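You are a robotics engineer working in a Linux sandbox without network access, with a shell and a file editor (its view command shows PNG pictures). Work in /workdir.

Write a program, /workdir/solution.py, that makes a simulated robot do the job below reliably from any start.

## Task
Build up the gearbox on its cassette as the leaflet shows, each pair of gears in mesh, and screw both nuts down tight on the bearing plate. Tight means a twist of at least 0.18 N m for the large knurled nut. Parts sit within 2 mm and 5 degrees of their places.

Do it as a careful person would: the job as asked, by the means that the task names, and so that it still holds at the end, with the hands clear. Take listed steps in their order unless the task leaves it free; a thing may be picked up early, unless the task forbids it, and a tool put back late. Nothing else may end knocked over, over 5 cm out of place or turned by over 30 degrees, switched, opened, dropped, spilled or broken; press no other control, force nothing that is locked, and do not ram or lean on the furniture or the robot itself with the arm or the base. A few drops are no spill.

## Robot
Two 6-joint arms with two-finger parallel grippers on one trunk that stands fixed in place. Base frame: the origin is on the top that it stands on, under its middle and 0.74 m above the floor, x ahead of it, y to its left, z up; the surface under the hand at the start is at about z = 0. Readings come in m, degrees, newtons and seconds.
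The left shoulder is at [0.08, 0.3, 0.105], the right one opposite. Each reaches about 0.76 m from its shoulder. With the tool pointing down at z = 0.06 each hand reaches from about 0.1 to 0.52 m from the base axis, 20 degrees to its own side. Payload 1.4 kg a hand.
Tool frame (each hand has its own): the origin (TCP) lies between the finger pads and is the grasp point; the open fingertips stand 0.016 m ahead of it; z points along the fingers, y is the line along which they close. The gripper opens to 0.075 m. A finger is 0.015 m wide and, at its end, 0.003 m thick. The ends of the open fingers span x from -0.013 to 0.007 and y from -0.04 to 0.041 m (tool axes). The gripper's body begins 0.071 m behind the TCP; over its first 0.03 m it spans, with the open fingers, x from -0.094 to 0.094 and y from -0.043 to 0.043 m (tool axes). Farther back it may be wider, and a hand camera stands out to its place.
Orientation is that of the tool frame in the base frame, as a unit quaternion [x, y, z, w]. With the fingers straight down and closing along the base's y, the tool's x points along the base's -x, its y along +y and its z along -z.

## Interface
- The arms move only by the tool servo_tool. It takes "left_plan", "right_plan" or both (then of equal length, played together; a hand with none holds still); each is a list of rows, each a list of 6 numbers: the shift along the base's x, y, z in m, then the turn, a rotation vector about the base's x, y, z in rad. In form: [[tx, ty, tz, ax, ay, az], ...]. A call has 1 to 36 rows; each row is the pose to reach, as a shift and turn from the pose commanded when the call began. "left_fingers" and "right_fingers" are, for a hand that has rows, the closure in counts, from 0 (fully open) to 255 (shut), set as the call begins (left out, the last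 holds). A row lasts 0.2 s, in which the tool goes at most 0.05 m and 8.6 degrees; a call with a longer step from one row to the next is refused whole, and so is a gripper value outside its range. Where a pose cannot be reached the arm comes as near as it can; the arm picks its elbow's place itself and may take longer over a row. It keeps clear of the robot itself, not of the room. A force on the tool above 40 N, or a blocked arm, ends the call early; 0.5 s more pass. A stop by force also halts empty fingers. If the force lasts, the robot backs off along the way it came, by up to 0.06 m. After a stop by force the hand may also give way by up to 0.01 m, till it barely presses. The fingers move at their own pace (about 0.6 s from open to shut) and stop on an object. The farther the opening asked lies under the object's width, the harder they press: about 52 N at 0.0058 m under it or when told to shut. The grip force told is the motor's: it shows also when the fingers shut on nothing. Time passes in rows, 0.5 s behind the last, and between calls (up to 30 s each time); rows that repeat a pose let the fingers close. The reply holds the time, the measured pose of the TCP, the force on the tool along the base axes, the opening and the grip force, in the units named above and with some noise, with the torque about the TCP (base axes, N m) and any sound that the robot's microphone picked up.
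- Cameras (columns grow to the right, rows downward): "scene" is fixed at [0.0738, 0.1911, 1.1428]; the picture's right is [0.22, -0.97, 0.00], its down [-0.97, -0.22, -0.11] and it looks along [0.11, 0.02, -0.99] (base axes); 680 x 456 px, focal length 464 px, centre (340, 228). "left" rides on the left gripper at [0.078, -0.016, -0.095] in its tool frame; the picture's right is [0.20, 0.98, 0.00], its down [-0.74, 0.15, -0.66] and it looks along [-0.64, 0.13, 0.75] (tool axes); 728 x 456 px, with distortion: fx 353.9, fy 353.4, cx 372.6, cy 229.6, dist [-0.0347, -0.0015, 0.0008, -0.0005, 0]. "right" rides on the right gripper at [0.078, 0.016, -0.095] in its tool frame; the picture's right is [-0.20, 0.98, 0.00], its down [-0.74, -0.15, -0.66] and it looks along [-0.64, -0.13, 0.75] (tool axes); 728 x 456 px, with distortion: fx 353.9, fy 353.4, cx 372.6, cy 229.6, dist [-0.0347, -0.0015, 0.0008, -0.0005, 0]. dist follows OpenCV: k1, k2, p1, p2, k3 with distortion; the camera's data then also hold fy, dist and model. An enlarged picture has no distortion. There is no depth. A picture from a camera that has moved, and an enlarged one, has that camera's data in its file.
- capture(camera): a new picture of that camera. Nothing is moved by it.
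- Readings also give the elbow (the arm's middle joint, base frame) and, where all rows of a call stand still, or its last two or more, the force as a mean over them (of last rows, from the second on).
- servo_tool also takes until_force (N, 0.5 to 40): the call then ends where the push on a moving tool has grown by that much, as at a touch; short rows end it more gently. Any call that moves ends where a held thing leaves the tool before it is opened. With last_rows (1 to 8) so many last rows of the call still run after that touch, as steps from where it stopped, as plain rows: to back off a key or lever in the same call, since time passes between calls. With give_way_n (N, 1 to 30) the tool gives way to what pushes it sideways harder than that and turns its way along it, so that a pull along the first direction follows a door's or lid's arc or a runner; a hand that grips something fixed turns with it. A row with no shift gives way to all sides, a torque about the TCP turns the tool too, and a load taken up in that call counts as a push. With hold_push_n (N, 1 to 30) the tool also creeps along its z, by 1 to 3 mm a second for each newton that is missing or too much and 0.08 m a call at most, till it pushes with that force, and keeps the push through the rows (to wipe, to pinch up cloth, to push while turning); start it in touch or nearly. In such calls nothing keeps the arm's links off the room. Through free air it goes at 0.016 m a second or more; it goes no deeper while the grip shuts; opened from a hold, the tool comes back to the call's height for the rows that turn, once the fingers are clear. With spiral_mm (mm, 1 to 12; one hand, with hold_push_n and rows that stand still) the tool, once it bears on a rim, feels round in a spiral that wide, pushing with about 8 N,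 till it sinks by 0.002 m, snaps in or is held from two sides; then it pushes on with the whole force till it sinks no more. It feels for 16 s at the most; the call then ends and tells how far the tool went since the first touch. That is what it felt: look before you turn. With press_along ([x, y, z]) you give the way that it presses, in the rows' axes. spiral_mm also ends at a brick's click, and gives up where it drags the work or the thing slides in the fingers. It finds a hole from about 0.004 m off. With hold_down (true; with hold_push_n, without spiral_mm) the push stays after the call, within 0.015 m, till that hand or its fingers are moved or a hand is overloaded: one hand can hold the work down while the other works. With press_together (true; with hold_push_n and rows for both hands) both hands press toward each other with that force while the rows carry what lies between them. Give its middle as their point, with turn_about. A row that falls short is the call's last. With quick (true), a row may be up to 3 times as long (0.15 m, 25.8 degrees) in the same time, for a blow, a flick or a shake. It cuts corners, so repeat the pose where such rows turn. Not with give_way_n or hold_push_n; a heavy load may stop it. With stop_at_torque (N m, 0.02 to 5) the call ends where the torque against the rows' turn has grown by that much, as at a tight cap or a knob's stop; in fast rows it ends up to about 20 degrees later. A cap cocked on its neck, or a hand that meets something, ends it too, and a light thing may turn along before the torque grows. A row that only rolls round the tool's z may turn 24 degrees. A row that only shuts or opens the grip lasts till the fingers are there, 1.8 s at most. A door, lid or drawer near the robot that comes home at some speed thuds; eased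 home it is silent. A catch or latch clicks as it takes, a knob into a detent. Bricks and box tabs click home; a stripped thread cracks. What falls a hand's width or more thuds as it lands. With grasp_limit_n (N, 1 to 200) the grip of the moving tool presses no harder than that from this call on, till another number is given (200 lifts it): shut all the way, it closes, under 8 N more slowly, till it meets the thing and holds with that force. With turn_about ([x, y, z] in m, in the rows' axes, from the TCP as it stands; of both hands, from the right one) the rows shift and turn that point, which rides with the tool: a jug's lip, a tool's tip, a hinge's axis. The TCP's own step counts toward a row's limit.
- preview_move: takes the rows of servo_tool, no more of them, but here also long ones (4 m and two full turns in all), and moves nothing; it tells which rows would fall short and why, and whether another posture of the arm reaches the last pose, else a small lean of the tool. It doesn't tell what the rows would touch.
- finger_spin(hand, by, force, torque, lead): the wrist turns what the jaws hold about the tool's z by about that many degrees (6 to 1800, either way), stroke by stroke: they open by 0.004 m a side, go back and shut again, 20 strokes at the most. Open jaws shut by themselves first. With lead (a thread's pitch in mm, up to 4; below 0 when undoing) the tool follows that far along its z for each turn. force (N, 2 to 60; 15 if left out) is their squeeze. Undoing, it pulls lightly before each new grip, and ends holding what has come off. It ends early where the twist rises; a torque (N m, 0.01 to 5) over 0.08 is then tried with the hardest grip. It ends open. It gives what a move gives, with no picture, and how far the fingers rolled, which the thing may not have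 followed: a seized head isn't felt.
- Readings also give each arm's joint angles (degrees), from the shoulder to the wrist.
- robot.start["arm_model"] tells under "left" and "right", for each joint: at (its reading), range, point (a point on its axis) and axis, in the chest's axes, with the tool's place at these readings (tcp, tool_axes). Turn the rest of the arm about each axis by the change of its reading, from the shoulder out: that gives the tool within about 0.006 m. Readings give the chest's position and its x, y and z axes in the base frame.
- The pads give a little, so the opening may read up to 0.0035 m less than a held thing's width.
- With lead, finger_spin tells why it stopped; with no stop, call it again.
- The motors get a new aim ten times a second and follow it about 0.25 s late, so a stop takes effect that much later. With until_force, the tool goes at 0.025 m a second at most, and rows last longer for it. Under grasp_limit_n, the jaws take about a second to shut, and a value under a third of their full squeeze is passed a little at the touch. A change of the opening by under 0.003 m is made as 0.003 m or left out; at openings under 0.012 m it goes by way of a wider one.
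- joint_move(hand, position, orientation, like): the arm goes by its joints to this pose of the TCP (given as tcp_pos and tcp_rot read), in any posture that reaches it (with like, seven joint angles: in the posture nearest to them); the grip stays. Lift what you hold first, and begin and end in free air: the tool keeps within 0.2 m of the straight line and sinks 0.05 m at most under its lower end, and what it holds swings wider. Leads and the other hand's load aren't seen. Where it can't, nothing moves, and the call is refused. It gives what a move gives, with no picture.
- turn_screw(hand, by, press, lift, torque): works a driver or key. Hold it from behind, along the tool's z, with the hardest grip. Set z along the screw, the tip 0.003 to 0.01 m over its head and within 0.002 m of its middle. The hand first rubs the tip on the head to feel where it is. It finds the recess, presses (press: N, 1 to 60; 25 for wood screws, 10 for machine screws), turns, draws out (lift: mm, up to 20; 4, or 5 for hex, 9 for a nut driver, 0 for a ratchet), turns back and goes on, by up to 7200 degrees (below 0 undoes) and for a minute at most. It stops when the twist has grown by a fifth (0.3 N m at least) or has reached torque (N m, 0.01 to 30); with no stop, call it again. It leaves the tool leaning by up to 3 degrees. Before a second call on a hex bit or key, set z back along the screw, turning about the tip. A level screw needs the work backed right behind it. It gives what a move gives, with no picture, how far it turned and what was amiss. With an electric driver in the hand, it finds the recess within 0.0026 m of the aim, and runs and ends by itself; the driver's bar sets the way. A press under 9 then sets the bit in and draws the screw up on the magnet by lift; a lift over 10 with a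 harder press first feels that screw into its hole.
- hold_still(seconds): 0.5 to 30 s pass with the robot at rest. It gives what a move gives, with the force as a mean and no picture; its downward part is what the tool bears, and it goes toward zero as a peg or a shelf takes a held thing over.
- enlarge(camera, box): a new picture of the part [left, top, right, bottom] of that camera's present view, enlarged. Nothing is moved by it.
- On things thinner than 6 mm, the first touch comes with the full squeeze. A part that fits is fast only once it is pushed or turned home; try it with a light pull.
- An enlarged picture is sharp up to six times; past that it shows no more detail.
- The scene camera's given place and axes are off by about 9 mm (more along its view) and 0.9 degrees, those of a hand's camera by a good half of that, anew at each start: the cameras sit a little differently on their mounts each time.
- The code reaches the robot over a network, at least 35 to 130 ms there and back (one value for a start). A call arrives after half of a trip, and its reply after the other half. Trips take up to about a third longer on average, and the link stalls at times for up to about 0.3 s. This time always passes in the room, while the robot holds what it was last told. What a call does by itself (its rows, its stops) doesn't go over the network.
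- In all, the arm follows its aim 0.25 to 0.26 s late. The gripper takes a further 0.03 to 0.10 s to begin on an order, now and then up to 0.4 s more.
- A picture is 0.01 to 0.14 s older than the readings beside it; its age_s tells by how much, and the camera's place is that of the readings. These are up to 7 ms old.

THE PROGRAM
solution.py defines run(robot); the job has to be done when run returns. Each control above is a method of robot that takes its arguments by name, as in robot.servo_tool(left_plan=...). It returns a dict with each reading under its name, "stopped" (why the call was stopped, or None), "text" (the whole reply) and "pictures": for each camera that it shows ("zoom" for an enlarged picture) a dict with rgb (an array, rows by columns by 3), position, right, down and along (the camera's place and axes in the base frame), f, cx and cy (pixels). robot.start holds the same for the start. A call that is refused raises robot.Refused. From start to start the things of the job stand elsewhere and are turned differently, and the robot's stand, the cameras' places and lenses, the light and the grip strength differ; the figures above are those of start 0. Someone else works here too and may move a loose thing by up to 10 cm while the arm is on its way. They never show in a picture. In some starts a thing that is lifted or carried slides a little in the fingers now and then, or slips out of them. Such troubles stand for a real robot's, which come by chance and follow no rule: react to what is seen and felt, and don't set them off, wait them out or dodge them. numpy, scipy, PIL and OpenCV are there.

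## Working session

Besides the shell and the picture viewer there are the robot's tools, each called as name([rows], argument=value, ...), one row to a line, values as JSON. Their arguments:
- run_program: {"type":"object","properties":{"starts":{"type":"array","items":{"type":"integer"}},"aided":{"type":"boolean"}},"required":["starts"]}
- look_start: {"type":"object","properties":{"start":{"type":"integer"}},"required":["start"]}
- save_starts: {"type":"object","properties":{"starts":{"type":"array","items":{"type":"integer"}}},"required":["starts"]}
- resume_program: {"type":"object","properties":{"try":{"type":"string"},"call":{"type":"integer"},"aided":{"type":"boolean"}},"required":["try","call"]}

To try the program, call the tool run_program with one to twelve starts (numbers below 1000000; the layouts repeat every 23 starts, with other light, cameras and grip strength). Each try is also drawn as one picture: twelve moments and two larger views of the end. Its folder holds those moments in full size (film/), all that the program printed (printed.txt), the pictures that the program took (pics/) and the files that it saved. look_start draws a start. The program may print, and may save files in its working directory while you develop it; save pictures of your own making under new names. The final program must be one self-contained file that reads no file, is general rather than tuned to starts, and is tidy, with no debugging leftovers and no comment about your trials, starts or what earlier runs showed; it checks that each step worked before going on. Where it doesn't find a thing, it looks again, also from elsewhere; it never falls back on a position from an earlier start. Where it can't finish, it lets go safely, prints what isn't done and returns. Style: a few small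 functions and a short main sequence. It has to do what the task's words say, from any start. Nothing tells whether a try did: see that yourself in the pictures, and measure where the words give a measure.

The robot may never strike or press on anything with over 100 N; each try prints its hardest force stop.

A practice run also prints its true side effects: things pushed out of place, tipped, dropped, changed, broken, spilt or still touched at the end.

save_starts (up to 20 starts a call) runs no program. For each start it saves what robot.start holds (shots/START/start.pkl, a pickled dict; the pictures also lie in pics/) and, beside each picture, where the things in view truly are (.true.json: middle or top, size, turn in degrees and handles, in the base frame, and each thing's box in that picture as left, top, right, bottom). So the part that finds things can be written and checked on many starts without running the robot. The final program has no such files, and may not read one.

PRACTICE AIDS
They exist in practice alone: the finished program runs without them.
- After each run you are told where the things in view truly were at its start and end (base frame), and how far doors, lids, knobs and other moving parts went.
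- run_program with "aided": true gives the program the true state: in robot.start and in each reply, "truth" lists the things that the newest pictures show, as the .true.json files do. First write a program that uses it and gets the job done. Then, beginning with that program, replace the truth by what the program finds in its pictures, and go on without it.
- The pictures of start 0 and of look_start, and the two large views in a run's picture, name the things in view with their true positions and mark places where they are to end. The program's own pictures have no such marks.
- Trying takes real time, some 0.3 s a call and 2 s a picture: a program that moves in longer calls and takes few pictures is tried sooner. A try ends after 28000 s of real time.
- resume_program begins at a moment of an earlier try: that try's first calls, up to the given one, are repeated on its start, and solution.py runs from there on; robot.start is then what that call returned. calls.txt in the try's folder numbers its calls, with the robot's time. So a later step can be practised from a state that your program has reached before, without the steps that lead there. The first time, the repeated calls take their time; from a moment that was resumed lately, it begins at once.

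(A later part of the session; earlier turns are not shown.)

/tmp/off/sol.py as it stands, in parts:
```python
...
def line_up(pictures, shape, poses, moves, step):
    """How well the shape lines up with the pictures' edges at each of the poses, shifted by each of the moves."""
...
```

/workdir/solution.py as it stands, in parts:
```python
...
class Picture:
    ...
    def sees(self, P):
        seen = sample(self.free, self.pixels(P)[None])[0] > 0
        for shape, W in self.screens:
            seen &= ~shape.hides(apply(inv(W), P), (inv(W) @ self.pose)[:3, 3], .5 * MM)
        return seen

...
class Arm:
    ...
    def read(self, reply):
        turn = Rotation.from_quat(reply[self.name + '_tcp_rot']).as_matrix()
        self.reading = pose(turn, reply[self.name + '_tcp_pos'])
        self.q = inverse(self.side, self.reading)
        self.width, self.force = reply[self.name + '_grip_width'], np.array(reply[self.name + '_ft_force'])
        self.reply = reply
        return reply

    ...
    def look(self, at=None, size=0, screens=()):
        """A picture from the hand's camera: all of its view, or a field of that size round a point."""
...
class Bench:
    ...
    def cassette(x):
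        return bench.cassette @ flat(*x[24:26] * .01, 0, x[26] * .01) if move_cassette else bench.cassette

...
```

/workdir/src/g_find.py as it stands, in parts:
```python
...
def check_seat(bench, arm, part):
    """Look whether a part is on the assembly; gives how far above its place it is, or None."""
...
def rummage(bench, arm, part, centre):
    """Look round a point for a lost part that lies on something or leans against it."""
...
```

```bash
cd /workdir && cat src/f_bench.py src/g_find.py
```

```text
from e_plan import *


# ---------------------------------------------------------------- the bench

SIGHTINGS = 11
PARKED_ARM = Shape(boxes=[(-150, 100, -60, 60, 100, 620), (0, 320, -60, 60, 400, 660)])
CLUTTER = Shape(boxes=[(-100, 900, -1200, 1200, 0, 130)])  # whatever may stand where no one has looked yet
BACKDROP = Shape(boxes=[(-2400, 0, 0, 300, 0, 330)])  # where leaflets may stand


def clash(a, b):
    """Whether the middle of one of two things lies in the other one."""
    return any(shape.distance(apply(inv(W) @ V, other.middle()[None]))[0] < .002 for (shape, W), (other, V) in ((a, b), (b, a)))


class Bench:
    """The two arms, and what they have seen."""

    def __init__(self, robot):
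        self.arms, self.busy = [Arm(robot, 'left'), Arm(robot, 'right')], None
        self.parts = parts_in_order()
        self.loose, self.assembly, self.cassette = list(self.parts), CASSETTE, None
        self.furniture, self.span, self.surveyed = [], [], False

    def solids(self, without=None):
        """The shapes and poses of all that has been found."""
        found = [(part.shape, part.pose) for part in self.loose if part is not without]
        return [(shape, W) for shape, W in found + [(self.assembly, self.cassette)] + self.furniture if W is not None]

    def obstacles(self, arm, without=None, unseen=False):
        """All that an arm has to keep clear of; beyond the job's own things that may be anything."""
        unseen = unseen or not self.surveyed
        span = (self.span or [0]) + [part.pose[1, 3] for part in self.loose if part.pose is not None]
        wall, beyond = min(-.38, min(span) - .13, span[0] - .45 if unseen else 0), max(span) + .045
        limits = Shape(boxes=[(-900, 900, -2000, wall / MM, 0, 2000), (150, 900, beyond / MM, 2000, 0, 50)])
        things = [(shape, np.eye(4)) for shape in [TABLE, STAND, limits] + [CLUTTER] * unseen]
        things += [(PARKED_ARM, flat(0, -.3 * arm.side)),
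                   (BACKDROP, flat(.44, -1.2 if unseen else beyond + .03, 0, -np.pi / 2) @ LEANING)]
        return things + self.solids(arm.load[0] if arm.load else without)

    def record(self, shape, W):
        """Note where a thing of this shape has been seen."""
        twins = [part for part in self.loose if part.shape is shape]
        self.furniture = [thing for thing in self.furniture if thing[0] is not BLOCK or not clash(thing, (shape, W))]
        if twins:
            min(twins, key=lambda part: .02 if part.pose is None else norm(delta(part.pose, W)[:2])).pose = W
            self.span += [] if self.surveyed else [W[1, 3]]
        elif not any(clash(thing, (shape, W)) for thing in self.solids()):
            self.furniture.append((shape, W))

    def add(self, part):
        """From now on the part belongs to the assembly."""
        self.loose.remove(part)
        self.assembly = self.assembly.joined(part.shape, part.place[:3, 3])

    def travel(self, arm, goal, opening=None):
        """Bring an arm to a posture, with the other one parked."""
        if self.busy not in (arm, None):
            self.park()
        self.busy, arm.trim = arm, np.zeros(6)
        if arm.play(route(arm, goal, arm.width if opening is None else opening, self.obstacles(arm)) + [goal] * 2, opening):
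            raise Setback('the %s arm was stopped on its way' % arm.name)

    def park(self):
        if self.busy:
            self.travel(self.busy, PARK)
        self.busy = None


def wake(arm):
    """Measure the camera's mount, then lift the hand out of its first pose and park the arm."""
    arm.find_mount()
    T, axis = arm.tool(), rot([0, 0, arm.q[0]]) @ [0, -1, 0]
    low, high = nudge(T, np.r_[0, 0, .025, .1 * axis]), nudge(T, np.r_[0, 0, .09, .35 * axis])
    way = [arm.joints(X) for X in line(T, low, .01) + line(low, high)]
    back = np.r_[way[-1][0], PARK[1:]]
    arm.play(way + (joint_line(arm.side, way[-1], back) + joint_line(arm.side, back, PARK))[::2] + [PARK])


def outlooks(bench, arm, points, targets):
    """Random postures that face one of the targets, and how well each shows each of the points (0 to 1)."""
    postures, base = [], [.06, .3 * arm.side, 0]
    samples = DICE.uniform([0, -50, 45, 55, -55, -112], [0, 30, 140, 84, 55, 112], (5000, 6)) * DEG
    for q, target in zip(samples, DICE.choice(targets, len(samples)) - base):
        camera = arm.tool(q) @ arm.mount
        ray = camera[:3, :3] @ [DICE.uniform(-.6, .6), -.3, 1]
        spot = camera[:3, 3] - ray * camera[2, 3] / ray[2] - base
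        q[0] = np.arctan2(target[1], target[0]) - np.arctan2(spot[1], spot[0])
        if ray[2] < -.75 and abs(norm(spot) - norm(target)) < .12 and slack(q) > 4 * DEG and not folded(arm, q):
            postures.append(q)
    cameras = np.reshape([arm.tool(q) @ arm.mount for q in postures], (-1, 4, 4))
    rays = points - cameras[:, None, :3, 3]
    x, y, z = np.einsum('cji,cpj->icp', cameras[:, :3, :3], rays)
    far = norm(rays, axis=2)
    inside = (abs(x) < .9 * z) & (y > -.57 * z) & (y < np.minimum(.6 * abs(x) - .15 * z, .25 * z))
    return np.reshape(postures, (-1, 6)), inside * (3 * (-rays[..., 2] / far - .5)).clip(0, 1) * ((.85 - far) / .4).clip(0, 1)


def visit(bench, arm, postures, merits):
    """Go to the best of the postures that is clear of everything; gives its index."""
    things = bench.obstacles(arm, unseen=True)
    for i in np.argsort(-merits)[:(merits > 0).sum()]:
        if gaps(arm.balls(postures[i], 0), things).min() > .035:
            bench.travel(arm, postures[i], 0)
            return i
    raise Setback('no place to look from')


def table_cells(x0, x1, y0, y1):
    return lattice(((x1 - x0) / 2, (y1 - y0) / 2, 0), .03) + [(x0 + x1) / 2, (y0 + y1) / 2, 0]


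# ---------------------------------------------------------------- the cassette and the calibration

def match_cassette(picture, shape, guesses, reach):
    W = slide([picture], shape, guesses, lattice((reach, reach, 0), .004), .004)
    return fit([picture], shape, W, [.02] * 3 + [.06] * 3, (14, 10, 7, 5, 3.5, 2.5, 1.7, 1.2, 1.2))


def greenness(picture, P):
    r, g, b = sample(picture.rgb, picture.pixels(P)[None])[0].astype(float).T
    return ((g - r) / (g + r + 1)).max()


def spot_cassette(picture):
    """The cassette's pose, if the picture shows its dark red base, its edges and its green band; else None."""
    r, g, b = cv2.GaussianBlur(picture.rgb, (0, 0), 1).astype(float).transpose(2, 0, 1)
    red = picture.on_plane(np.argwhere((r > 1.35 * g) & (b > .75 * g) & (picture.free > 0))[::20, ::-1], 0)
    band = np.c_[np.full(12, POSTS[1]), np.zeros(12), np.linspace(70, 103, 12)] * MM
    for _ in range(3):
        if len(red) < 20:
            break
        near = norm(red[:, None] - red[::5], axis=2) < .1
        patch = near[:, near.sum(0).argmax()]
        middle, red = red[patch].mean(0), red[~patch]
        W, _, _ = match_cassette(picture, CASSETTE, [flat(*middle, yaw) for yaw in np.arange(0, 360, 10) * DEG], .05)
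        for guess in (W, W @ flat(.008, 0, 0, np.pi)):
            W, _, score = match_cassette(picture, CASSETTE, [guess], 0)
            log('spot', round(score, 2), round(greenness(picture, apply(W, band)), 2), W[:3, 3], yaw_of(W) / DEG)  # DEV
            if score > .68 and greenness(picture, apply(W, band)) > .12:
                return W


def find_cassette(bench):
    """Look over the table, with each hand in turn, till one sees the cassette; the nearer arm comes first."""
    for arm in bench.arms * 3:
        cells = table_cells(.15, .45, *sorted([-.06 * arm.side, .48 * arm.side]))
        unseen = np.ones(len(cells))
        for _ in range(3):
            postures, views = outlooks(bench, arm, cells, cells)
            unseen *= 1 - .8 * views[visit(bench, arm, postures, views @ unseen)]
            W = spot_cassette(arm.look())
            if W is not None:
                bench.cassette, bench.span = flat(W[0, 3], W[1, 3], 0, yaw_of(W)), [W[1, 3]]
                bench.arms.sort(key=lambda arm: -arm.side * W[1, 3])
                return
    raise Setback('the cassette was not found')


def calibrate(bench, arm):
    """Look at the cassette from many postures, and fit the arm's errors to what is seen."""
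    tried, pictures = [PARK], []
    while len(arm.sightings) < SIGHTINGS:
        if len(tried) > 25:
            raise Setback('the %s arm could not be calibrated' % arm.name)
        postures, views = outlooks(bench, arm, apply(bench.cassette, CASSETTE.hull()[::9]), [bench.cassette[:3, 3]])
        novelty = norm((postures[:, None] - tried) * [1.5, 2, 1.5, 1, 1.2, .5], axis=2).min(1)
        tried.append(postures[visit(bench, arm, postures, ((views > 0).mean(1) > .7) * views.mean(1) * novelty)])
        pictures.append((arm.q, arm.look()))
        W, _, _ = match_cassette(pictures[-1][1], bench.assembly, [bench.cassette], .05 if len(arm.sightings) < 4 else .016)
        picture = arm.look(apply(W, CASSETTE.middle()), .22)
        W, info, score = fit([picture], bench.assembly, W, [.02] * 3 + [.06] * 3)
        log('sighting', round(score, 2), arm.q / DEG, mmdeg(delta(W, bench.cassette))); score < .6 and show('cal', picture, (bench.assembly, W))  # DEV
        if score > .55:
            doubt = inv(info + np.eye(6)) + np.diag([.0005] * 3 + [.003] * 3) ** 2
            arm.sightings.append((arm.q, inv(picture.pose) @ W, np.linalg.cholesky(inv(doubt)).T))
            solve_errors(bench, arm, move_cassette=arm is bench.arms[0])
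    for q, picture in pictures:
        picture.pose = arm.tool(q) @ arm.mount
    return [picture for _, picture in pictures]


def solve_errors(bench, arm, move_cassette):
    """Least squares for the arm's errors; the first arm also tells where the cassette is."""
    def cassette(x):
        return bench.cassette @ flat(*x[24:26] * .01, 0, x[26] * .01) if move_cassette else bench.cassette

    def misfits(x):
        seen = [root @ delta(arm.tool(q, x[:24] * arm.SPREAD) @ arm.mount @ W, cassette(x)) for q, W, root in arm.sightings]
        return np.concatenate([x[:24], x[24:] / 20, *seen])

    x = least_squares(misfits, np.r_[arm.errors / arm.SPREAD, 0, 0, 0], loss='soft_l1', f_scale=2, ftol=1e-3).x
    log('  solved', np.sqrt((misfits(x)[27:] ** 2).mean()).round(2), x[:24].round(1))  # DEV
    arm.errors, bench.cassette = x[:24] * arm.SPREAD, cassette(x)
from f_bench import *


# ---------------------------------------------------------------- finding the parts

def find_leaflet(bench, pictures):
    guesses = [bench.cassette @ flat(0, .22, 0, yaw * DEG) @ LEANING for yaw in range(-6, 7, 2)]
    W = slide(pictures, LEAFLET, guesses, lattice((.04, .14, 0), .004), .004)
    W, _, score = fit(pictures, LEAFLET, W, [.01, .01, .001, .003, .01, .03], (5, 3.5, 2.5, 2))
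    log('leaflet', score, W[:3, 3])  # DEV
    bench.furniture.append((LEAFLET, W) if score > .5 else (BACKDROP, guesses[3] @ flat(1.2, 0)))


def blobs(bench, picture):
    """What stands out from the table and is not known yet, as rectangles on it: (pose, length and breadth)."""
    for shape, W in bench.solids() + [(STAND, np.eye(4))]:
        for piece in shape.pieces():
            picture.blank(apply(W, piece), 11)
    strong = (norm(np.dstack(picture.slopes(1)), axis=2) > .2) & (picture.free > 0)
    strong = cv2.morphologyEx(strong.astype(np.uint8), cv2.MORPH_CLOSE, np.ones((3, 3)))
    for patch in cv2.findContours(strong, cv2.RETR_EXTERNAL, cv2.CHAIN_APPROX_NONE)[0]:
        (x, y), sides, angle = cv2.minAreaRect(picture.on_plane(patch[:, 0], .01)[:, :2].astype(np.float32))
        if min(sides) > .015 and max(sides) < .3 and -.05 < x < .65 and abs(y - bench.cassette[1, 3]) < .55:
            yield flat(x, y, 0, (angle + 90 * (sides[1] > sides[0])) * DEG), np.sort(sides)[::-1]


def coloured(picture, shape, W):
    """Whether the shape's marks have their colours in the picture."""
    pixels = picture.rgb[picture.free > 0][::20] + 1.
    wood = pixels[(pixels[:, 0] > pixels[:, 1]) & (pixels[:, 1] > 1.1 * pixels[:, 2])]
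    for P, colour in shape.marks:
        P = apply(W, P[~shape.hides(P, (inv(W) @ picture.pose)[:3, 3])])
        if not len(P):
            continue
        if not len(wood) or not picture.sees(P).any():
            return False
        seen = sample(picture.rgb, picture.pixels(P[picture.sees(P)])[None])[0] + 1.
        r, g, b = np.log(np.median(seen, 0) / np.median(wood, 0))
        if (abs(np.subtract([r - g, b - g, g], COLOUR[colour])) > [.42, .65, .75]).any():
            return False
    return True


def facing(picture, shape, W):
    """Whether a part shows enough of its face; seen edge on, a disc looks like any two lines."""
    ray = picture.pose[:3, 3] - W[:3, 3]
    return shape.size()[2] > .1 or abs(W[:3, 2] @ ray) > .4 * norm(ray)


def plausible(bench, picture, shape, W):
    """Whether a find is well in view and has the right colours; tumbled parts are not sought among other people's things."""
    in_view = len(picture.edges(shape, W)[0]) > .6 * len(picture.edges(shape, W, all_over=True)[0])
    foreign = bench.surveyed and not upright(W) and W[1, 3] > max(bench.span) + .04
    return in_view and not foreign and facing(picture, shape, W) and coloured(picture, shape, W)


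def locate(picture, shape, guesses, moves, step):
    """The likeliest pose of a loose thing among the shifted guesses, and a score from 0 to 1 for it."""
    W = slide([picture], shape, guesses, moves, step)
    turns = [0] if len(free_yaws(shape, W)) > 2 else np.arange(-6, 7, 2) * DEG
    if len(turns) > 1:
        W = slide([picture], shape, [nudge(W, [0, 0, 0, 0, 0, turn]) for turn in turns], lattice((.007, .007, 0), .001))
    W, _, score = fit([picture], shape, W, [.005, .005, .003, .005, .005, max(turns) + 1e-5], (7, 5, 3.5, 2.5, 1.7, 1.2, 1.2))
    return W, score


def identify(bench, picture, kinds, rectangle, sides):
    """The things that a picture shows in a rectangle on the table; kinds gives the shapes with their rests."""
    options, found = [], []
    for shape, rests in kinds.items():
        for rest in rests:
            size = np.sort(np.ptp(apply(rest, shape.hull()), axis=0)[:2])[::-1]
            if (sides > .6 * size).all():
                turns, step = ([0], .0015) if len(free_yaws(shape, rest)) > 2 else (np.arange(0, 360, 10) * DEG, .003)
                moves = lattice((*(sides - size).clip(0) / 2 + .009, 0), max(step, sides.prod() ** .5 / 100))
                guesses = [spun(rectangle, turn) @ rest for turn in turns]
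                options.append((shape, *locate(picture, shape, guesses, moves @ rectangle[:3, :3].T, step)))
    log('  options', [(NAMES(s), round(tilt_of(W) / DEG), round(float(c), 2)) for s, W, c in sorted(options, key=lambda o: -o[2])[:4]], picture.n)  # DEV
    for shape, W, score in sorted(options, key=lambda option: -option[2]):
        if score > .55 and plausible(bench, picture, shape, W) and not any(clash((shape, W), thing) for thing in found):
            found.append((shape, W))
            log('  identified', NAMES(shape), round(score, 2), W[:3, 3] * 1e3, round(W[2, 2], 2))  # DEV
    return found


def notice(bench, arm, thorough=False):
    """Take a closer look at all unknown things in the hand's view; if thorough, also at what parts may stand on."""
    view, kinds = arm.look(), {shape: shape.rests[:1] for shape in [part.shape for part in bench.loose] + [BLOCK]}
    kinds.update({part.shape: part.shape.rests for part in bench.loose
                  if part.pose is None and (bench.surveyed or 'shaft' in part.name)})
    holders = [(CASSETTE, bench.cassette)] + [thing for thing in bench.furniture if thing[0] is BLOCK]
    holders = [(W, shape.size()[:2] + .02) for shape, W in holders if thorough and view.sees(W[None, :3, 3])[0]]
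    for rectangle, sides in [*blobs(bench, view), *holders]:
        picture = arm.look(rectangle[:3, 3] + [0, 0, .02], sides[0] + .04, [(bench.assembly, bench.cassette)])
        for shape, W in identify(bench, picture, kinds, rectangle, sides):
            if not clash((shape, W), (bench.assembly, bench.cassette)):
                bench.record(shape, W)


def look_at(arm, shape, W, screens=(), margin=.03):
    return arm.look(apply(W, shape.middle()), shape.size().max() + margin, screens)


def sight_assembly(bench, arm):
    """Where the assembly is as this hand sees it from here."""
    picture = arm.look(screens=[(arm.load[0].shape, arm.tool() @ arm.load[1])] if arm.load else [])
    W, _, score = fit([picture], bench.assembly, bench.cassette, [.003] * 3 + [.005] * 3, (10, 7, 5, 3.5, 2.5, 1.7, 1.2, 1.2))
    log('assembly', round(score, 2), mmdeg(delta(W, bench.cassette))); show('assembly', picture, (bench.assembly, W))  # DEV
    return W if score > .35 else bench.cassette


def check_seat(bench, arm, part):
    """Look whether a part is on the assembly; gives how far above its place it is, or None."""
    cassette = sight_assembly(bench, arm)
    goal = cassette @ part.place
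    picture = look_at(arm, part.shape, goal, [(bench.assembly, cassette)])
    W = slide([picture], part.shape, [goal], lattice((0, 0, .006), .0005) + [0, 0, .005], .0005)
    W, _, score = fit([picture], part.shape, W, [.0005, .0005, .003, .015, .015, .005])
    log('seat', part.name, round(score, 2), mmdeg(delta(W, goal))); show('seat', picture, (part.shape, W))  # DEV
    if score > .4:
        part.pose = bench.cassette @ inv(cassette) @ W
        return delta(W, goal)[2]


def tumbles(picture, shape, point):
    """All the ways in which a part with its middle at this point can show its face."""
    step, middle = (12 if shape.size().max() > .1 else 30) * DEG, shape.middle()
    turns = [rot([0, 0, yaw]) @ rot([0, tilt, 0]) for tilt in np.arange(0, tilt_of(shape.rests[-1]) + .4, np.pi / 8)
             for yaw in np.arange(0, 2 * np.pi if np.sin(tilt) > .1 or len(shape.boxes) else step, step)]
    return [W for W in (pose(R, point - R @ middle) for R in turns) if facing(picture, shape, W)]


def locate_aslant(picture, shape, point):
    """The likeliest pose of a part near this point, however it is tilted, and a score from 0 to 1 for it."""
    poses, moves = tumbles(picture, shape, point), lattice((.012, .012, 0), .0015)
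    scores = line_up([picture], shape, poses, moves, .0015)
    guesses = [flat(*moves[scores[i].argmax()]) @ poses[i] for i in np.argsort(-scores.max(1))[:8]]
    fits = [fit([picture], shape, W, [.015] * 3 + [.2] * 3, (10, 7, 5, 3.5, 2.5, 1.7, 1.2, 1.2)) for W in guesses]
    W, _, score = max(fits, key=lambda found: found[2])
    return W, score


def rummage(bench, arm, part, centre):
    """Look round a point for a lost part that lies on something or leans against it."""
    shape, picture, moves = part.shape, arm.look(centre, .26), lattice((.11, .13, 0), .003)
    heights = [.015] + [part.place[2, 3] + .01] * int(part.place[2, 3] > .04)
    poses = [W for z in heights for W in tumbles(picture, shape, np.r_[centre[:2], z])]
    scores = line_up([picture], shape, poses, moves, .003)
    for _ in range(6):
        i, j = divmod(scores.argmax(), len(moves))
        point = apply(poses[i], shape.middle()) + moves[j]
        scores[:, norm(moves - moves[j], axis=1) < .012] = -1
        picture = arm.look(point, shape.size().max() + .04)
        W, score = locate_aslant(picture, shape, point)
        hull, known = apply(W, shape.hull()), [(other.shape, other.pose) for other in bench.parts if other.pose is not None]
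        rests = hull[:, 2].min() > -.006 and gaps(np.c_[hull, 0 * hull[:, 0]], bench.solids() + [(TABLE, np.eye(4))]).min() < .007
        log('  rummage %.2f tilt %d' % (score, tilt_of(W) / DEG), apply(W, shape.middle()) * 1e3, rests, picture.n); score > .5 and show('rummage', picture, (shape, W))  # DEV
        if score > .6 and rests and plausible(bench, picture, shape, W) and not any(clash((shape, W), thing) for thing in known):
            part.pose = W
            return


def search(bench, wanted, near=None):
    """Look over the table, first near a given point, till the wanted parts are found."""
    y = bench.cassette[1, 3]
    cells = table_cells(0, .56, y - .48, y + .48)
    interest = np.ones(len(cells)) if near is None else 1 / (1 + (norm((cells - near)[:, :2], axis=1) / .08) ** 3)
    for count, arm in enumerate([bench.arms[0]] * 12 + [bench.arms[1]] * 4 + [bench.arms[0]] * 6):
        if all(part.pose is not None for part in wanted):
            return
        calibrate(bench, arm)
        postures, views = outlooks(bench, arm, cells, DICE.choice(cells, 500, p=interest / interest.sum()))
        interest *= 1 - .85 * views[visit(bench, arm, postures, views @ interest)]
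        log('view', count, arm.q / DEG)  # DEV
        notice(bench, arm, thorough=count > 3)
        if near is not None and wanted[0].pose is None and count < 12:
            view = arm.look()
            if view.sees(bench.cassette[None, :3, 3])[0]:
                check_seat(bench, arm, wanted[0])
            for centre in (near * [1, 1, 0], bench.cassette[:3, 3])[int(norm((near - bench.cassette[:3, 3])[:2]) < .06):]:
                if wanted[0].pose is None and view.sees(centre[None])[0]:
                    rummage(bench, arm, wanted[0], centre)
```

```bash
cd /workdir && cat src/h_work.py src/x_dev.py src/t_drop.py build.py
```

```text
from g_find import *


# ---------------------------------------------------------------- choosing the next carry

def place_of(bench, part):
    stop = Stop(part, raised(bench.cassette @ part.place, part.short), placed=True)
    if part.shape is NUT:
        plan_stroke(bench.arms[0], part, stop, bench.obstacles(bench.arms[0], part))
    return stop


def whereabouts(bench, part):
    return Stop(part, part.pose, taking=True, placed=norm(delta(part.pose, bench.cassette @ part.place)[:2]) < .008)


def roomy(bench, part, W, margin):
    hull = apply(W, part.shape.hull())
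    return gaps(np.c_[hull, np.full(len(hull), margin)], bench.solids(part) + [(STAND, np.eye(4))]).min() > 0


def free_spots(bench, part):
    """Random poses on the table, well clear of everything, at which the part may be put down."""
    spots = DICE.uniform([.12, min(bench.span), 0], [.42, max(bench.span), 2 * np.pi], (400, 3))
    rest = part.shape.rests[round(tilt_of(part.pose) / (90 * DEG))]
    return (W for W in (flat(x, y, 0, yaw) @ rest for x, y, yaw in spots) if roomy(bench, part, W, .025))


def righted(bench, part, W):
    """Stops for a tumbled part from which it tips upright; a nut that is upside down is first laid on its side."""
    rest, (x, y, _) = part.shape.lying(30 * DEG), apply(W, part.shape.middle())
    if tilt_of(W) > 135 * DEG:
        rest = part.shape.rests[1] if part.shape is NUT else raised(part.shape.lying(62 * DEG), .07 - part.width / 2)
    outward = np.arctan2(y - .3 * bench.arms[0].side, x - .06)
    poses = [flat(x, y, 0, outward + yaw * DEG) @ rest for yaw in range(0, 360, 60)]
    return [Stop(part, V) for V in poses if roomy(bench, part, flat(x, y), .015)]


def choose(bench, part):
    """The next carry: (arm, grasp, the part's yaw, stop). It leads on toward the part's place, or to a new grasp."""
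    def onward(start):
        stops = [place] if upright(start.pose) or 'shaft' in part.name else righted(bench, part, start.pose)
        return cheapest([(np.inf,) + (None,) * 4] + [(*plan_carry(main, part, start, stop, things), main, stop) for stop in stops])

    part.choose_grip()
    main, start, place = bench.arms[0], whereabouts(bench, part), place_of(bench, part)
    things = bench.obstacles(main, part)
    least = plan_carry(main, part, place, place, things)[0] / 2 if upright(part.pose) else 0
    best, toll = onward(start), 0
    for arm in bench.arms:
        toll += 20 if 'shaft' in part.name and upright(part.pose) else 3
        if best[0] <= least + toll + 1 or plan_carry(arm, part, start, start, bench.obstacles(arm, part))[1] is None:
            continue
        calibrate(bench, arm)
        for count, W in enumerate(free_spots(bench, part)):
            if best[0] < least + toll + 1 + count / 15 or count > 60:
                break
            spot = Stop(part, W)
            cost, G, yaw = plan_carry(arm, part, start, spot, bench.obstacles(arm, part))
            if cost + toll < best[0]:
                best = cheapest([best, (cost + toll + onward(Stop(part, W, taking=True))[0], G, yaw, arm, spot)])
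    cost, G, yaw, arm, stop = best
    if G is None:
        raise Setback('no grasp was found')
    log('choose', part.name, arm.name, 'cost %.1f lean %.0f' % (cost, np.arccos(-G[2, 2]) / DEG), 'placed' if stop.placed else stop.pose[:2, 3])  # DEV
    return arm, G, yaw, stop


# ---------------------------------------------------------------- taking and carrying

def holding(arm):
    return arm.width > .006


def grip(arm, part):
    """Shut the fingers on a part; if their opening is not its width, let go again."""
    arm.wait(5, 0)
    if abs(arm.width - part.width + .001) > .004:
        arm.wait(3, max(part.opening(), arm.width + RELEASE_BY))
        raise Setback('the fingers have missed their grip')


def in_hand(arm):
    """Look how the part sits in the fingers."""
    if not holding(arm):
        raise Setback('the part is not in the fingers')
    (part, H), T = arm.load, arm.tool()
    picture, long = look_at(arm, part.shape, T @ H), part.shape.size().max() > .1
    guesses = [T @ pose(rot([0, pivot * DEG, 0])) @ H for pivot in (range(-16, 17, 2) if long else [0])]
    slid = slide([picture], part.shape, guesses, lattice((.01, 0, .01), .001) @ T[:3, :3].T)
    spread = np.kron(np.eye(2), T[:3, :3]) * [.002, .0007, .002, .015, .04, .02 if part.shape is PLATE else .001]
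    W, _, score = max((fit([picture], part.shape, guess, spread @ spread.T) for guess in (T @ H, slid)),
                      key=lambda found: found[2] - 10 * norm(delta(found[0], T @ H)[:3]))
    log('in hand', round(score, 2), mmdeg(delta(inv(T) @ W, H))); show('hand ' + part.name, picture, (part.shape, W))  # DEV
    if score > .35:
        arm.load = part, inv(T) @ W


def take(bench, arm, part, G, yaw):
    """Go over the part, look at it and round it again, grasp it and lift it."""
    stop = whereabouts(bench, part)
    bench.travel(arm, arm.joints(raised(spun(stop.pose, yaw) @ G, stop.lift)), stop.opening)
    picture = look_at(arm, part.shape, part.pose, bench.solids(part), .05)
    W, score = locate(picture, part.shape, [part.pose], lattice((.015, .015, 0), .001), .001)
    log('found', round(score, 2), mmdeg(delta(W, part.pose))); show('take ' + part.name, picture, (part.shape, W))  # DEV
    part.pose = W if score > .45 else None
    notice(bench, arm)
    if part.pose is not W:
        raise Setback('the part is not where it was')
    stop.pose, stop.yaws, T = W, [yaw], spun(W, yaw) @ G
    if best_yaw(arm, part, stop, G, bench.obstacles(arm, part))[1] is None:
        raise Setback('the part needs another grasp')
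    try:
        arm.go(raised(T, stop.lift))
        arm.settle(T, (.01, .004))
        grip(arm, part)
        arm.load = part, inv(G)
    finally:
        arm.go(raised(T, stop.lift))
    in_hand(arm)


def hover(bench, arm, stop):
    """Carry the held part over a stop; gives its pose there, turned as suits the arm."""
    for _ in range(4):
        part, H = arm.load
        _, yaw = best_yaw(arm, part, stop, inv(H), bench.obstacles(arm))
        if yaw is None:
            break
        bench.travel(arm, arm.joints(raised(spun(stop.pose, yaw), stop.lift) @ inv(H)))
        in_hand(arm)
        if norm(delta(arm.load[1], H) * [1, 1, 1, .05, .05, .05]) < .005:
            return spun(stop.pose, yaw)
    raise Setback('the part sits badly in the fingers')


def release(arm):
    part, _ = arm.load
    arm.relax()
    arm.wait(3, part.width + RELEASE_BY)
    arm.load = None


def set_down(bench, arm, stop):
    W = hover(bench, arm, stop)
    part, H = arm.load
    try:
        arm.settle(raised(W, part.entry * stop.placed + .002) @ inv(H))
        arm.go(raised(W, -.004) @ inv(H), .003)
        release(arm)
        part.pose = W if upright(part.pose) else None
    finally:
        arm.go(raised(W, stop.lift) @ inv(H))


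# ---------------------------------------------------------------- fitting

TIGHT = .18 + .12  # N m: the twist asked for, and what the wrist's friction adds to its reading
# Heights over a gear's place and twists that work its teeth in between those of its mate.
MESH = [(.006, 0), (.004, 0), (.002, .5), (0, 1), (-.001, 1), (-.002, .5), (-.003, 0), (-.004, -.5), (-.005, -1), (-.005, -1), (-.006, -.5),
        (-.007, 0), (-.008, .5), (-.008, .5), (-.008, -.2), (-.008, 0)]


def move_load(arm, poses, **options):
    """Lead the held part through poses; gives the height at which it has come to rest."""
    _, H = arm.load
    if arm.follow([W @ inv(H) for W in poses], **options) and not holding(arm):
        raise Setback('the part has left the fingers')
    return (arm.tool() @ H)[2, 3]


def stir(arm, W, limit):
    """Lead the held part round W in widening circles; tells whether it has sunk below the height limit."""
    for radius in np.arange(1.5, 6) * MM:
        log('stir', radius, round((arm.tool() @ arm.load[1])[2, 3] - limit, 4))  # DEV
        if move_load(arm, [flat(*shift) @ W for shift in circle(0, 0, radius, 0, 10)] + [W]) < limit:
            return True
    return False


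def lower(arm, goal):
    """Let the held part down to goal, stirring where it sticks and twisting a gear into mesh; tells if it got there."""
    part, H = arm.load
    here, gear = part.entry, 'gear' in part.name
    overlap = max(0, part.tip - apply(inv(H), FINGER[2] * MM)[2]) if part.short else 0
    for h in [*np.arange(part.entry - .008, .009, -.017), .009 if gear else -.005]:
        way = line(raised(goal, here), raised(goal, h), .003)
        here, limit = h, goal[2, 3] + max(h + .005, .0025 + overlap)
        if (move_load(arm, way) > limit or part.short) and not stir(arm, way[-1], limit):
            return False
    for side in (1, -1, 1) * gear:
        left = move_load(arm, [spun(raised(goal, h), side * twist * MESH_TWIST) for h, twist in MESH]) - goal[2, 3]
        log('mesh', round(left, 4))  # DEV
        if left < .0035:
            return True
    return not gear


def turn(arm, W, G, yaw, **options):
    """Turn the hand about the axis of a nut at W, till it has the grasp G of it at that yaw."""
    now = (yaw_of(inv(W) @ arm.tool() @ inv(G)) - 1) % (-2 * np.pi) + 1
    return arm.follow([spun(W, a) @ G for a in np.linspace(now, yaw, int(abs(yaw - now) / .12) + 2)], **options)


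def catch_thread(arm, goal, angle):
    """Set the held nut on its stud and give it a first stroke; tells whether it then resists a light pull."""
    nut, H = arm.load
    pressed = raised(goal, nut.entry - .004)
    move_load(arm, line(raised(goal, nut.entry), pressed, .002))
    turn(arm, pressed, inv(H), angle, stop_at_torque=.25)
    T = arm.tool()
    arm.follow([raised(T, h) for h in (0, .002, .004, .006)])
    caught = (arm.tool() - T)[2, 3] < .003 and holding(arm)
    log('pull', round((T @ H - goal)[2, 3], 4), round((arm.tool() - T)[2, 3], 4))  # DEV
    if caught:
        arm.relax()
        arm.wait(3, nut.width + REGRIP_BY)
    turn(arm, raised(goal, nut.entry + .004 * (not caught)), inv(H), 0)
    return caught


def insert(bench, arm, stop):
    """Put the held part on the assembly, let go and lift the hand."""
    part, _ = arm.load
    for _ in range(3):
        W = hover(bench, arm, stop)
        goal, G = sight_assembly(bench, arm) @ inv(bench.cassette) @ W, inv(arm.load[1])
        try:
            arm.settle(raised(goal, part.entry + .002) @ G)
            if catch_thread(arm, goal, *stop.swing) if part.shape is NUT else lower(arm, goal):
                return release(arm)
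        finally:
            arm.follow(line(arm.tool(), raised(goal, stop.lift) @ G, .008) + [raised(goal, stop.lift) @ G] * 2)
    raise Setback('the part does not go in')


def tighten(arm, axis):
    """Twist the held nut on as hard as the fingers can, and let go; tells whether the wrist felt it to be tight."""
    T, twists = arm.tool(), []
    for angle in np.arange(2, 21, 2) * DEG:
        arm.follow([spun(axis, -angle) @ inv(axis) @ T] * 2)
        twists.append(abs(arm.reply[arm.name + '_torque'][2]))
    log('tighten', twists)  # DEV
    arm.relax()
    return np.mean(sorted(twists)[-4:]) > TIGHT


def screw(bench, arm, nut):
    """Run a nut that sits on its stud down, stroke by stroke; tells whether it has become tight."""
    stop = place_of(bench, nut)
    (angle,), G = stop.swing, grasp(nut, *stop.leans, *stop.yaws)
    bench.travel(arm, arm.joints(raised(stop.pose, stop.lift) @ G), nut.width + REGRIP_BY)
    goal, height = sight_assembly(bench, arm) @ nut.place, np.clip((nut.pose - stop.pose)[2, 3], 0, nut.entry)
    step = PITCH * MM * -angle / (2 * np.pi)
    try:
        arm.settle(raised(goal, height) @ G, (.012, .005))
        for _ in range(int(1.3 * nut.entry / step)):
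            grip(arm, nut)
            log('stroke', round(height, 4), mmdeg(delta(arm.tool(), raised(goal, height) @ G)))  # DEV
            tight = turn(arm, raised(goal, height), G, angle, stop_at_torque=.25) and tighten(arm, goal)
            height = max(0, height - step)
            arm.wait(3, nut.width + REGRIP_BY)
            turn(arm, raised(goal, height), G, 0)
            if tight:
                return True
        return False
    finally:
        arm.wait(3, nut.width + REGRIP_BY)
        arm.follow(line(arm.tool(), raised(goal, stop.lift) @ G, .008) + [raised(goal, stop.lift) @ G] * 2)


# ---------------------------------------------------------------- the job

def recover(bench):
    """After a setback: put a held part back where it was taken from, or note that it is lost."""
    arm = bench.busy
    if arm and arm.load:
        part, _ = arm.load
        arm.wait()
        if holding(arm):
            set_down(bench, arm, whereabouts(bench, part))
        else:
            arm.load, part.pose = None, None


def advance(bench, part):
    """One carry of a part; tells whether it then is in its place."""
    if part.pose is None:
        search(bench, [part], bench.busy.tool()[:3, 3])
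    if part.pose is None:
        raise Setback('the part was not found')
    if part.shape is NUT and whereabouts(bench, part).placed:
        arm = bench.arms[0]
        fast = screw(bench, arm, part)
    else:
        arm, G, yaw, stop = choose(bench, part)
        take(bench, arm, part, G, yaw)
        if not stop.placed:
            set_down(bench, arm, stop)
            return False
        insert(bench, arm, stop)
        fast = part.shape is not NUT
    part.pose = None
    height = check_seat(bench, arm, part)
    return fast and height is not None and height < .003


def insist(bench, what, step, *things):
    """Repeat a step till it tells of success, getting over setbacks on the way."""
    checkpoint(bench, what)  # DEV
    for arm in bench.arms:
        arm.mishaps = []
    for _ in range(10):
        try:
            recover(bench)
            if step(bench, *things):
                return
        except (Setback, bench.arms[0].robot.Refused) as why:
            print('%s: %s; trying again' % (what, why))
            log('SETBACK', why)  # DEV
            for arm in bench.arms:
                arm.mishaps.append(arm.q)
    raise Setback('%s: too many tries' % what)


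def survey(bench):
    """Find the cassette, calibrate the nearer arm on it, and look for the leaflet and all parts."""
    if bench.cassette is None:
        find_cassette(bench)
    pictures = calibrate(bench, bench.arms[0])
    if not bench.furniture:
        find_leaflet(bench, pictures)
    search(bench, bench.loose)
    bench.surveyed = True
    return True


def clear_hands(bench):
    bench.park()
    return True


def run(robot):
    robot = Counted(robot)  # DEV
    if robot.start['t'] > 1: return resumed(robot)  # DEV
    bench = Bench(robot)
    try:
        for arm in bench.arms:
            wake(arm)
        insist(bench, 'survey', survey)
        for part in list(bench.loose):
            insist(bench, part.name, advance, part)
            bench.add(part)
    except (Setback, robot.Refused) as why:
        print('Stopped at %s. Not done: %s.' % (why, ', '.join(part.name for part in bench.loose)))
    try:
        insist(bench, 'parking', clear_hands)
    except Setback as why:
        print('Stopped at %s.' % why)
    checkpoint(bench, 'END')  # DEV
from d_arm import *
import pickle, time
np.set_printoptions(precision=2, suppress=True, linewidth=170)
LOGF = open('log.txt', 'w')
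def log(*a):
    print(*a, file=LOGF); LOGF.flush()
def say(*a):
    print(*a); log(*a)
def trace(arm, options=None):
    r = arm.reply
    extra = [l for l in r['text'].split('\n') if not l.startswith(('left_', 'right_', 'chest', 't:', 'truth', 'left joints', 'right joints'))]
    log('  t%.1f' % r['t'], arm.name[0], arm.tool()[:3, 3] * 1e3, 'err', mmdeg(delta(arm.reading, arm.aim)), 'F', arm.force, 'w%.1f' % (arm.width * 1e3),
        'g', r[arm.name + '_grip_force'], options or '', ' | '.join(extra)[:400])
def mmdeg(d): return np.r_[d[:3] * 1e3, d[3:] / DEG]
SHOTS = [0]
def show(tag, picture, *items):
    im = picture.rgb[..., ::-1].copy(); im[picture.free == 0] //= 2
    for k, (shape, W) in enumerate(items):
        for p in picture.edges(shape, W)[1]: cv2.circle(im, (int(round(p[0])), int(round(p[1]))), 1, [(0, 255, 0), (255, 255, 0), (255, 0, 255)][k % 3], -1)
    SHOTS[0] += 1; cv2.putText(im, '%d %s' % (SHOTS[0], tag), (6, 20), 0, .6, (0, 255, 255), 2)
    cv2.imwrite('v%03d_%s.jpg' % (SHOTS[0], tag.replace(' ', '_')), im)
KEPT = []
TAG = ['']
def keep(arm, picture, at, size):
    KEPT.append(dict(n=len(KEPT) + 1, tag=TAG[0], arm=arm.name, q=arm.q, width=arm.width, pose=picture.pose, at=at, size=size, free=cv2.imencode('.png', picture.free)[1]))
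    picture.n = len(KEPT)
def dump(name='kept.pkl', **more):
    pickle.dump((KEPT, more), open(name, 'wb'))
def NAMES(shape):
    for n in ('BEARING', 'INPUT_SHAFT', 'OUTPUT_SHAFT', 'PLATE', 'NUT', 'BLOCK'):
        if globals()[n] is shape: return n
    return shape.marks[0][1] + ('IN' if shape.round[0, 2] < .013 else 'OUT')
class Counted:
    def __init__(s, robot): s.r, s.calls, s.start, s.Refused = robot, 0, robot.start, robot.Refused
    def __getattr__(s, name):
        def call(**kw):
            s.calls += 1; return getattr(s.r, name)(**kw)
        return call
def _named():
    return {id(v): k for k, v in globals().items() if isinstance(v, Shape) or (isinstance(v, type) and k in ('Shape', 'Part', 'Arm', 'Bench', 'Stop', 'Picture'))}
def checkpoint(bench, name):
    robot = bench.arms[0].robot; names = _named(); names[id(robot)] = 'ROBOT'
    class P(pickle.Pickler):
        def persistent_id(s, o): return names.get(id(o))
    for a in bench.arms: a.reply = {k: v for k, v in a.reply.items() if k != 'pictures'}
    with open('state_%d.pkl' % robot.calls, 'wb') as f: P(f).dump(bench)
    log('=====', name, 'call', robot.calls, 't', max(a.reply['t'] for a in bench.arms), 'cpu', round(time.process_time()))
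    dump()
def restore(path, robot):
    class U(pickle.Unpickler):
        def persistent_load(s, k): return robot if k == 'ROBOT' else globals()[k]
    return U(open(path, 'rb')).load()
def resumed(robot):
    run, call, steps = open('/workdir/resume.txt').read().split()
    bench = restore('/workdir/runs/%s/state_%s.pkl' % (run, call), robot); robot.calls = int(call)
    try:
        for _ in range(int(steps)):
            if bench.loose: mount(bench, bench.loose[0])
    except Setback as why: say('STOPPED', why)
    checkpoint(bench, 'END')
def spy(arm):
    if 'truth' not in arm.robot.start: return ''
    r = arm.robot.r.capture(camera=arm.name); arm.robot.calls += 1
    return [(t['centre'][2], t['yaw']) for t in r['truth'] if 'nut' in t['name']]
def mount(bench, part):
    insist(bench, part.name, advance, part); bench.add(part)
_travel, _search, DROPPED, MISSES = Bench.travel, search, set(), [0]
RNG = np.random.default_rng()
def travel(bench, arm, goal, opening=None):
    if arm.load and id(arm.load[0]) not in DROPPED:
        part = arm.load[0]; DROPPED.add(id(part)); arm.trim = np.zeros(6)
        way = route(arm, goal, arm.width, bench.obstacles(arm)); k = int(RNG.uniform(0, 1) * len(way))
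        if way[:k]: arm.play(way[:k])
        at = arm.tool()[:3, 3].round(3)
        arm.play((way[k:] + [goal])[:2], arm.width + .012); arm.wait(4, 0)
        say('DROP', part.name, at, 'w', arm.width)
        raise Setback('dropped')
    _travel(bench, arm, goal, opening)
Bench.travel = travel
def search(bench, wanted, near=None):
    if MISSES[0] >= 2: raise Setback('gave up')
    t = bench.arms[0].reply['t']; _search(bench, wanted, near)
    if bench.surveyed:
        W = wanted[0].pose; MISSES[0] = (MISSES[0] + 1) * (W is None)
        say('  FOUND', W is not None and (round(tilt_of(W) / DEG), W[:3, 3].round(3).tolist()), round(max(a.reply['t'] for a in bench.arms) - t))
_print = print
def print(*a):
    if not ('dropped' in str(a) or 'gave up' in str(a)): _print(*a, **{})
def log(*a):
    _print(*a, file=LOGF); LOGF.flush()
import sys,re
def build(files,dev=True,out='/workdir/solution.py'):
    s=''
    for f in files:
        for l in open('/workdir/src/'+f):
            if re.match(r'from [a-z]_\w+ import \*',l): continue
            if not dev and l.rstrip().endswith('# DEV'): continue
            s+=l
    s=re.sub(r'\n{4,}','\n\n\n',s)
    open(out,'w').write(s)
if __name__=='__main__':
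    import glob,os
    core=sorted(os.path.basename(f) for f in glob.glob('/workdir/src/[a-m]_*.py'))
    if sys.argv[1:]==['final']: build(core,False)
    else: build(core+['x_dev.py']+sys.argv[1:])
```

```bash
cd /workdir && python3 build.py && cat dev/k2.py | head -80 && time python3 dev/k2.py 0 2>&1 | tail -15
```

```text
# flow test with a perfect fake robot and blind vision
from k1 import *
from scipy.spatial.transform import Rotation as Ro
img=cv2.imread('/workdir/start0/pics/000_left.png')[:453,:,::-1].copy()
class Rob:
    class Refused(Exception): pass
    def __init__(s,k):
        s.start=Fake(k).start; s.r=dict(s.start); s.r.update(text='',stopped=None); s.calls=0; s.n=0; s.rows=0
        s.T={n:S.forward(sd,S.PARK) for n,sd in (('left',1),('right',-1))}; s.w={'left':0,'right':0}
    def rep(s):
        s.calls+=1
        for n,T in s.T.items():
            s.r[n+'_tcp_pos']=list(T[:3,3]); s.r[n+'_tcp_rot']=list(Ro.from_matrix(T[:3,:3]).as_quat()); s.r[n+'_grip_width']=s.w[n]
        s.r['t']=s.rows*.2+s.calls*.6
        return dict(s.r)
    def servo_tool(s,**k):
        s.r['stopped']=None
        for n in s.T:
            if n+'_plan' in k:
                rows=np.array(k[n+'_plan']); s.rows+=len(rows); assert 0<len(rows)<=36
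                P=[s.T[n]]+[S.nudge(s.T[n],r) for r in rows]
                for A,B in zip(P,P[1:]):
                    d=S.delta(B,A); assert norm(d[:3])<.05 and norm(d[3:])<8.6*DEG,d
                s.T[n]=P[-1]
                if n+'_fingers' in k: s.w[n]=.075*(1-k[n+'_fingers']/255) or (s.part.width-.001 if s.part else 0)
                if 'stop_at_torque' in k:
                    s.n+=1
                    if s.n%13==0: s.r['stopped']='torque'; s.r[n+'_torque']=[0,0,.4]
        return s.rep()
    def preview_move(s,**k): return dict(text='')
    def joint_move(s,**k): s.r['stopped']=None; return s.rep()
    def enlarge(s,**k):
        s.calls+=1
        return dict(pictures=dict(zoom=dict(rgb=img,f=354,cx=364,cy=226,right=[1,0,0],down=[0,1,0],along=[0,0,1],position=[0,0,0])))
k=int(sys.argv[1]); b=truth_bench(k); R=Rob(k); R.part=None
for a in b.arms: a.robot=R; a.read(R.rep()); a.aim=a.reading; a.goal=a.q
b.busy=b.arms[0]
if len(sys.argv)>2:
    b.loose[0].pose=None; b.loose[1].pose=None
    for sv in (False,True): b.surveyed=sv; S.search(b,b.loose,None if not sv else np.array([.3,.1,0]))
    sys.exit()
real=S.fit,S.slide
def fit(p,sh,g,*a): real[0](p,sh,g,*a); return g,np.eye(6),.8
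def slide(p,sh,ps,m,*a): real[1](p,sh,ps[:1],m,*a); return ps[len(ps)//2]@S.flat(0,0,0)
S.fit,S.slide,S.coloured=fit,slide,lambda *a:True
S.blobs=lambda *a:[]; S.spy=lambda *a:0; S.checkpoint=lambda *a:0
S.catch_thread=(lambda f:(lambda *a:f(*a) or True))(S.catch_thread)
for p in list(b.loose):
    if p.pose is None: b.add(p); continue
    R.part=p; t0=time.time(); c0=R.calls; S.mount(b,p); print(p.name,R.calls-c0,round(R.r['t']),round(time.time()-t0,1),flush=True)
b.park()
bearing 23 36 4.1
bearing 23 70 4.1
input shaft 23 100 2.1
output shaft 23 129 1.8
white output gear 28 171 4.1
yellow output gear 27 213 4.0
yellow input gear 27 251 3.8
red output gear 25 289 4.4
red input gear 25 327 4.2
blue output gear 24 359 3.0
blue input gear 24 394 6.0
plate 48 479 9.8
nut 94 698 6.0
nut 94 920 6.5
real	1m4.690s
user	1m3.277s
sys	0m0.454s
```

```bash
cd /workdir && cat dev/h.py dev/k1.py | head -90; time timeout 550 python3 dev/k2.py 0 x 2>&1 | tail -15
```

```text
import sys,os,pickle,time
sys.path.insert(0,'/workdir')
import build,glob
def load(extra=()):
    core=sorted(os.path.basename(f) for f in glob.glob('/workdir/src/[a-m]_*.py'))
    os.makedirs('/tmp/off',exist_ok=True); os.chdir('/tmp/off')
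    build.build(core+['x_dev.py']+list(extra),out='/tmp/off/sol.py')
    sys.path.insert(0,'/tmp/off')
    import sol
    return sol
class Fake:
    def __init__(s,n): s.start=pickle.load(open('/workdir/shots/%d/start.pkl'%(n if n<40 else n%23),'rb'))
    def preview_move(s,**k): Fake.previews=getattr(Fake,'previews',0)+1; return dict(text='')
import cv2,json,numpy as np
def kept(S,run):
    K,more=pickle.load(open('/workdir/runs/%s/kept.pkl'%run,'rb'))
    files=sorted(glob.glob('/workdir/runs/%s/pics/*_zoom.png'%run))
    for k in K: k['file']=files[k['n']-1]
    return K,more
def pic(S,k):
    j=json.load(open(k['file'][:-3]+'json')); j['rgb']=cv2.imread(k['file'])[...,::-1].copy()
    p=S.Picture(j); p.pose=k['pose']; p.free=cv2.imdecode(k['free'],0); return p
RUNS=['028_start4','028_start16','029_start3','029_start8','029_start13','029_start21','029_start35','029_start38']
TRUTH=pickle.load(open('/workdir/dev/truths.pkl','rb'))
def bench_of(S,run):
    K,more=kept(S,run); n=int(run.split('start')[1]); b=S.Bench(Fake(n)); b.cassette=more['K']
    for a,(e,m,s) in zip(b.arms,more['arms']): a.errors,a.mount,a.sightings=e,m,s
    arms={a.name:a for a in b.arms}
    for k in K: k['pose']=arms[k['arm']].tool(k['q'])@arms[k['arm']].mount
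    return b,K,TRUTH[n%23]
def state(S,run,call=None):
    n=int(run.split('start')[1]); fs=sorted(glob.glob('/workdir/runs/%s/state_*.pkl'%run),key=lambda f:int(f.split('_')[-1][:-4]))
    return S.restore(fs[0] if call is None else '/workdir/runs/%s/state_%d.pkl'%(run,call),Fake(n))
# offline kinematic walk through all layouts: choose + routes
from h import *
S=load(); import numpy as np,time
from numpy.linalg import inv,norm
DEG=S.DEG
def truth_bench(k):
    b=S.Bench(Fake(k)); pool=list(TRUTH[k]); lf=[x for x in pool if x['name']=='gearbox leaflet']
    L=S.flat(*lf[0]['centre'][:2],0,lf[0]['yaw']*DEG); K=L@S.flat(0,-.319)
    KS=json.load(open('/workdir/dev/cass.json')) if os.path.exists('/workdir/dev/cass.json') else {}
    if str(k) in KS: K=S.flat(*KS[str(k)][:2],0,KS[str(k)][2]*DEG)
    b.cassette=K; b.span=[K[1,3]]; b.surveyed=True; b.arms.sort(key=lambda a:-a.side*K[1,3])
    b.furniture=[(S.LEAFLET,L@S.flat(0,-.0965)@S.LEANING)]+[(S.BLOCK,S.flat(*x['centre'][:2],0,x['yaw']*DEG)) for x in pool if x['name']=='shaft block']
    for p in b.loose:
        t=[t for t in pool if all(w in t['name'].split() for w in p.name.split()) and not(p.name=='bearing' and 'plate' in t['name'])]
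        if t:
            t=t[0]; pool.remove(t); p.pose=S.flat(*t['centre'][:2],t['foot_top_z'][0],t['yaw']*DEG)@S.flat(-.004*(p.name=='plate'),0); b.span.append(p.pose[1,3])
            if 'shaft' in p.name and t['foot_top_z'][1]<.05: p.pose=S.flat(*t['centre'][:2],0,t['yaw']*DEG)@p.shape.rests[1]
    for a in b.arms: a.sightings=[0]*20; a.goal=S.PARK
    return b
if __name__=='__main__':
  for k in map(int,sys.argv[1:]):
    b=truth_bench(k); out=[]; t0=time.time()
    def go(arm,T,op):
        q=T if T.ndim==1 else arm.joints(T); n=len(S.route(arm,q,op,b.obstacles(arm))); arm.goal=q; return n
    for p in list(b.loose):
        o=''
        try:
            while p.pose is not None:
                arm,G,yaw,stop=S.choose(b,p); st=S.whereabouts(b,p)
                o+='%s%d'%('' if arm is b.arms[0] else 'X',round(np.arccos(-G[2,2])/DEG))
                go(arm,S.raised(S.spun(st.pose,yaw)@G,st.lift),st.opening); arm.load=(p,inv(G))
                y=S.best_yaw(arm,p,stop,G,b.obstacles(arm))[1]
                go(arm,S.raised(S.spun(stop.pose,y),stop.lift)@G,p.width); arm.load=None; p.pose=stop.pose
                if stop.placed:
                    if p.name=='nut': o+='s%d'%round(-stop.swing[0]/DEG)
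                    break
                o+='>'
            else: o='?'
        except S.Setback as e: o+='#'+str(e)[:12]; b.arms[0].load=b.arms[1].load=None
        out.append(o); b.add(p)
    try: go(b.arms[0],S.PARK,0)
    except S.Setback: out.append('#park')
    print(k,b.cassette[:2,3],' '.join('%3s'%o for o in out),round(time.time()-t0),flush=True)
real	7m19.675s
user	7m9.640s
sys	0m14.188s
```

```bash
cd /workdir && cat sub.py && python3 - <<'E'
from sub import *
s=open('src/g_find.py').read()
i=s.index("        if near is not None and wanted[0].pose is None and count < 12:")
s=s[:i]+"""        if near is not None and wanted[0].pose is None and count < 12:
            look_about(bench, arm, wanted[0], near * [1, 1, 0])
"""
s=s.replace('''def search(bench, wanted, near=None):''','''def look_about(bench, arm, part, near):
    """Look for a lost part in its place, then round the point where it was lost and round the cassette."""
    view, middle = arm.look(), bench.cassette[:3, 3]
    if view.sees(middle[None])[0]:
        check_seat(bench, arm, part)
    for centre in [near, middle] if norm(near - middle) > .06 else [middle]:
        if part.pose is None and view.sees(centre[None])[0]:
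            rummage(bench, arm, part, centre)


def search(bench, wanted, near=None):''')
s=s.replace('''    scores = line_up([picture], shape, poses, moves, .003)
    for _ in range(6):''','''    scores = line_up([picture], shape, poses, moves, .003)
    for _ in range(6 if poses else 0):''')
open('src/g_find.py','w').write(s)
E
python3 build.py && python3 -c "
import ast;ast.parse(open('solution.py').read())" && cp -r src old/src_041
```

```text
def sub(f,a,b):
    s=open('/workdir/src/'+f).read(); assert s.count(a)==1,(f,s.count(a),a); open('/workdir/src/'+f,'w').write(s.replace(a,b))
def between(f,a,b,new):
    s=open('/workdir/src/'+f).read(); i=s.index(a); j=s.index(b,i+1) if b else len(s); open('/workdir/src/'+f,'w').write(s[:i]+new+s[j:])
```

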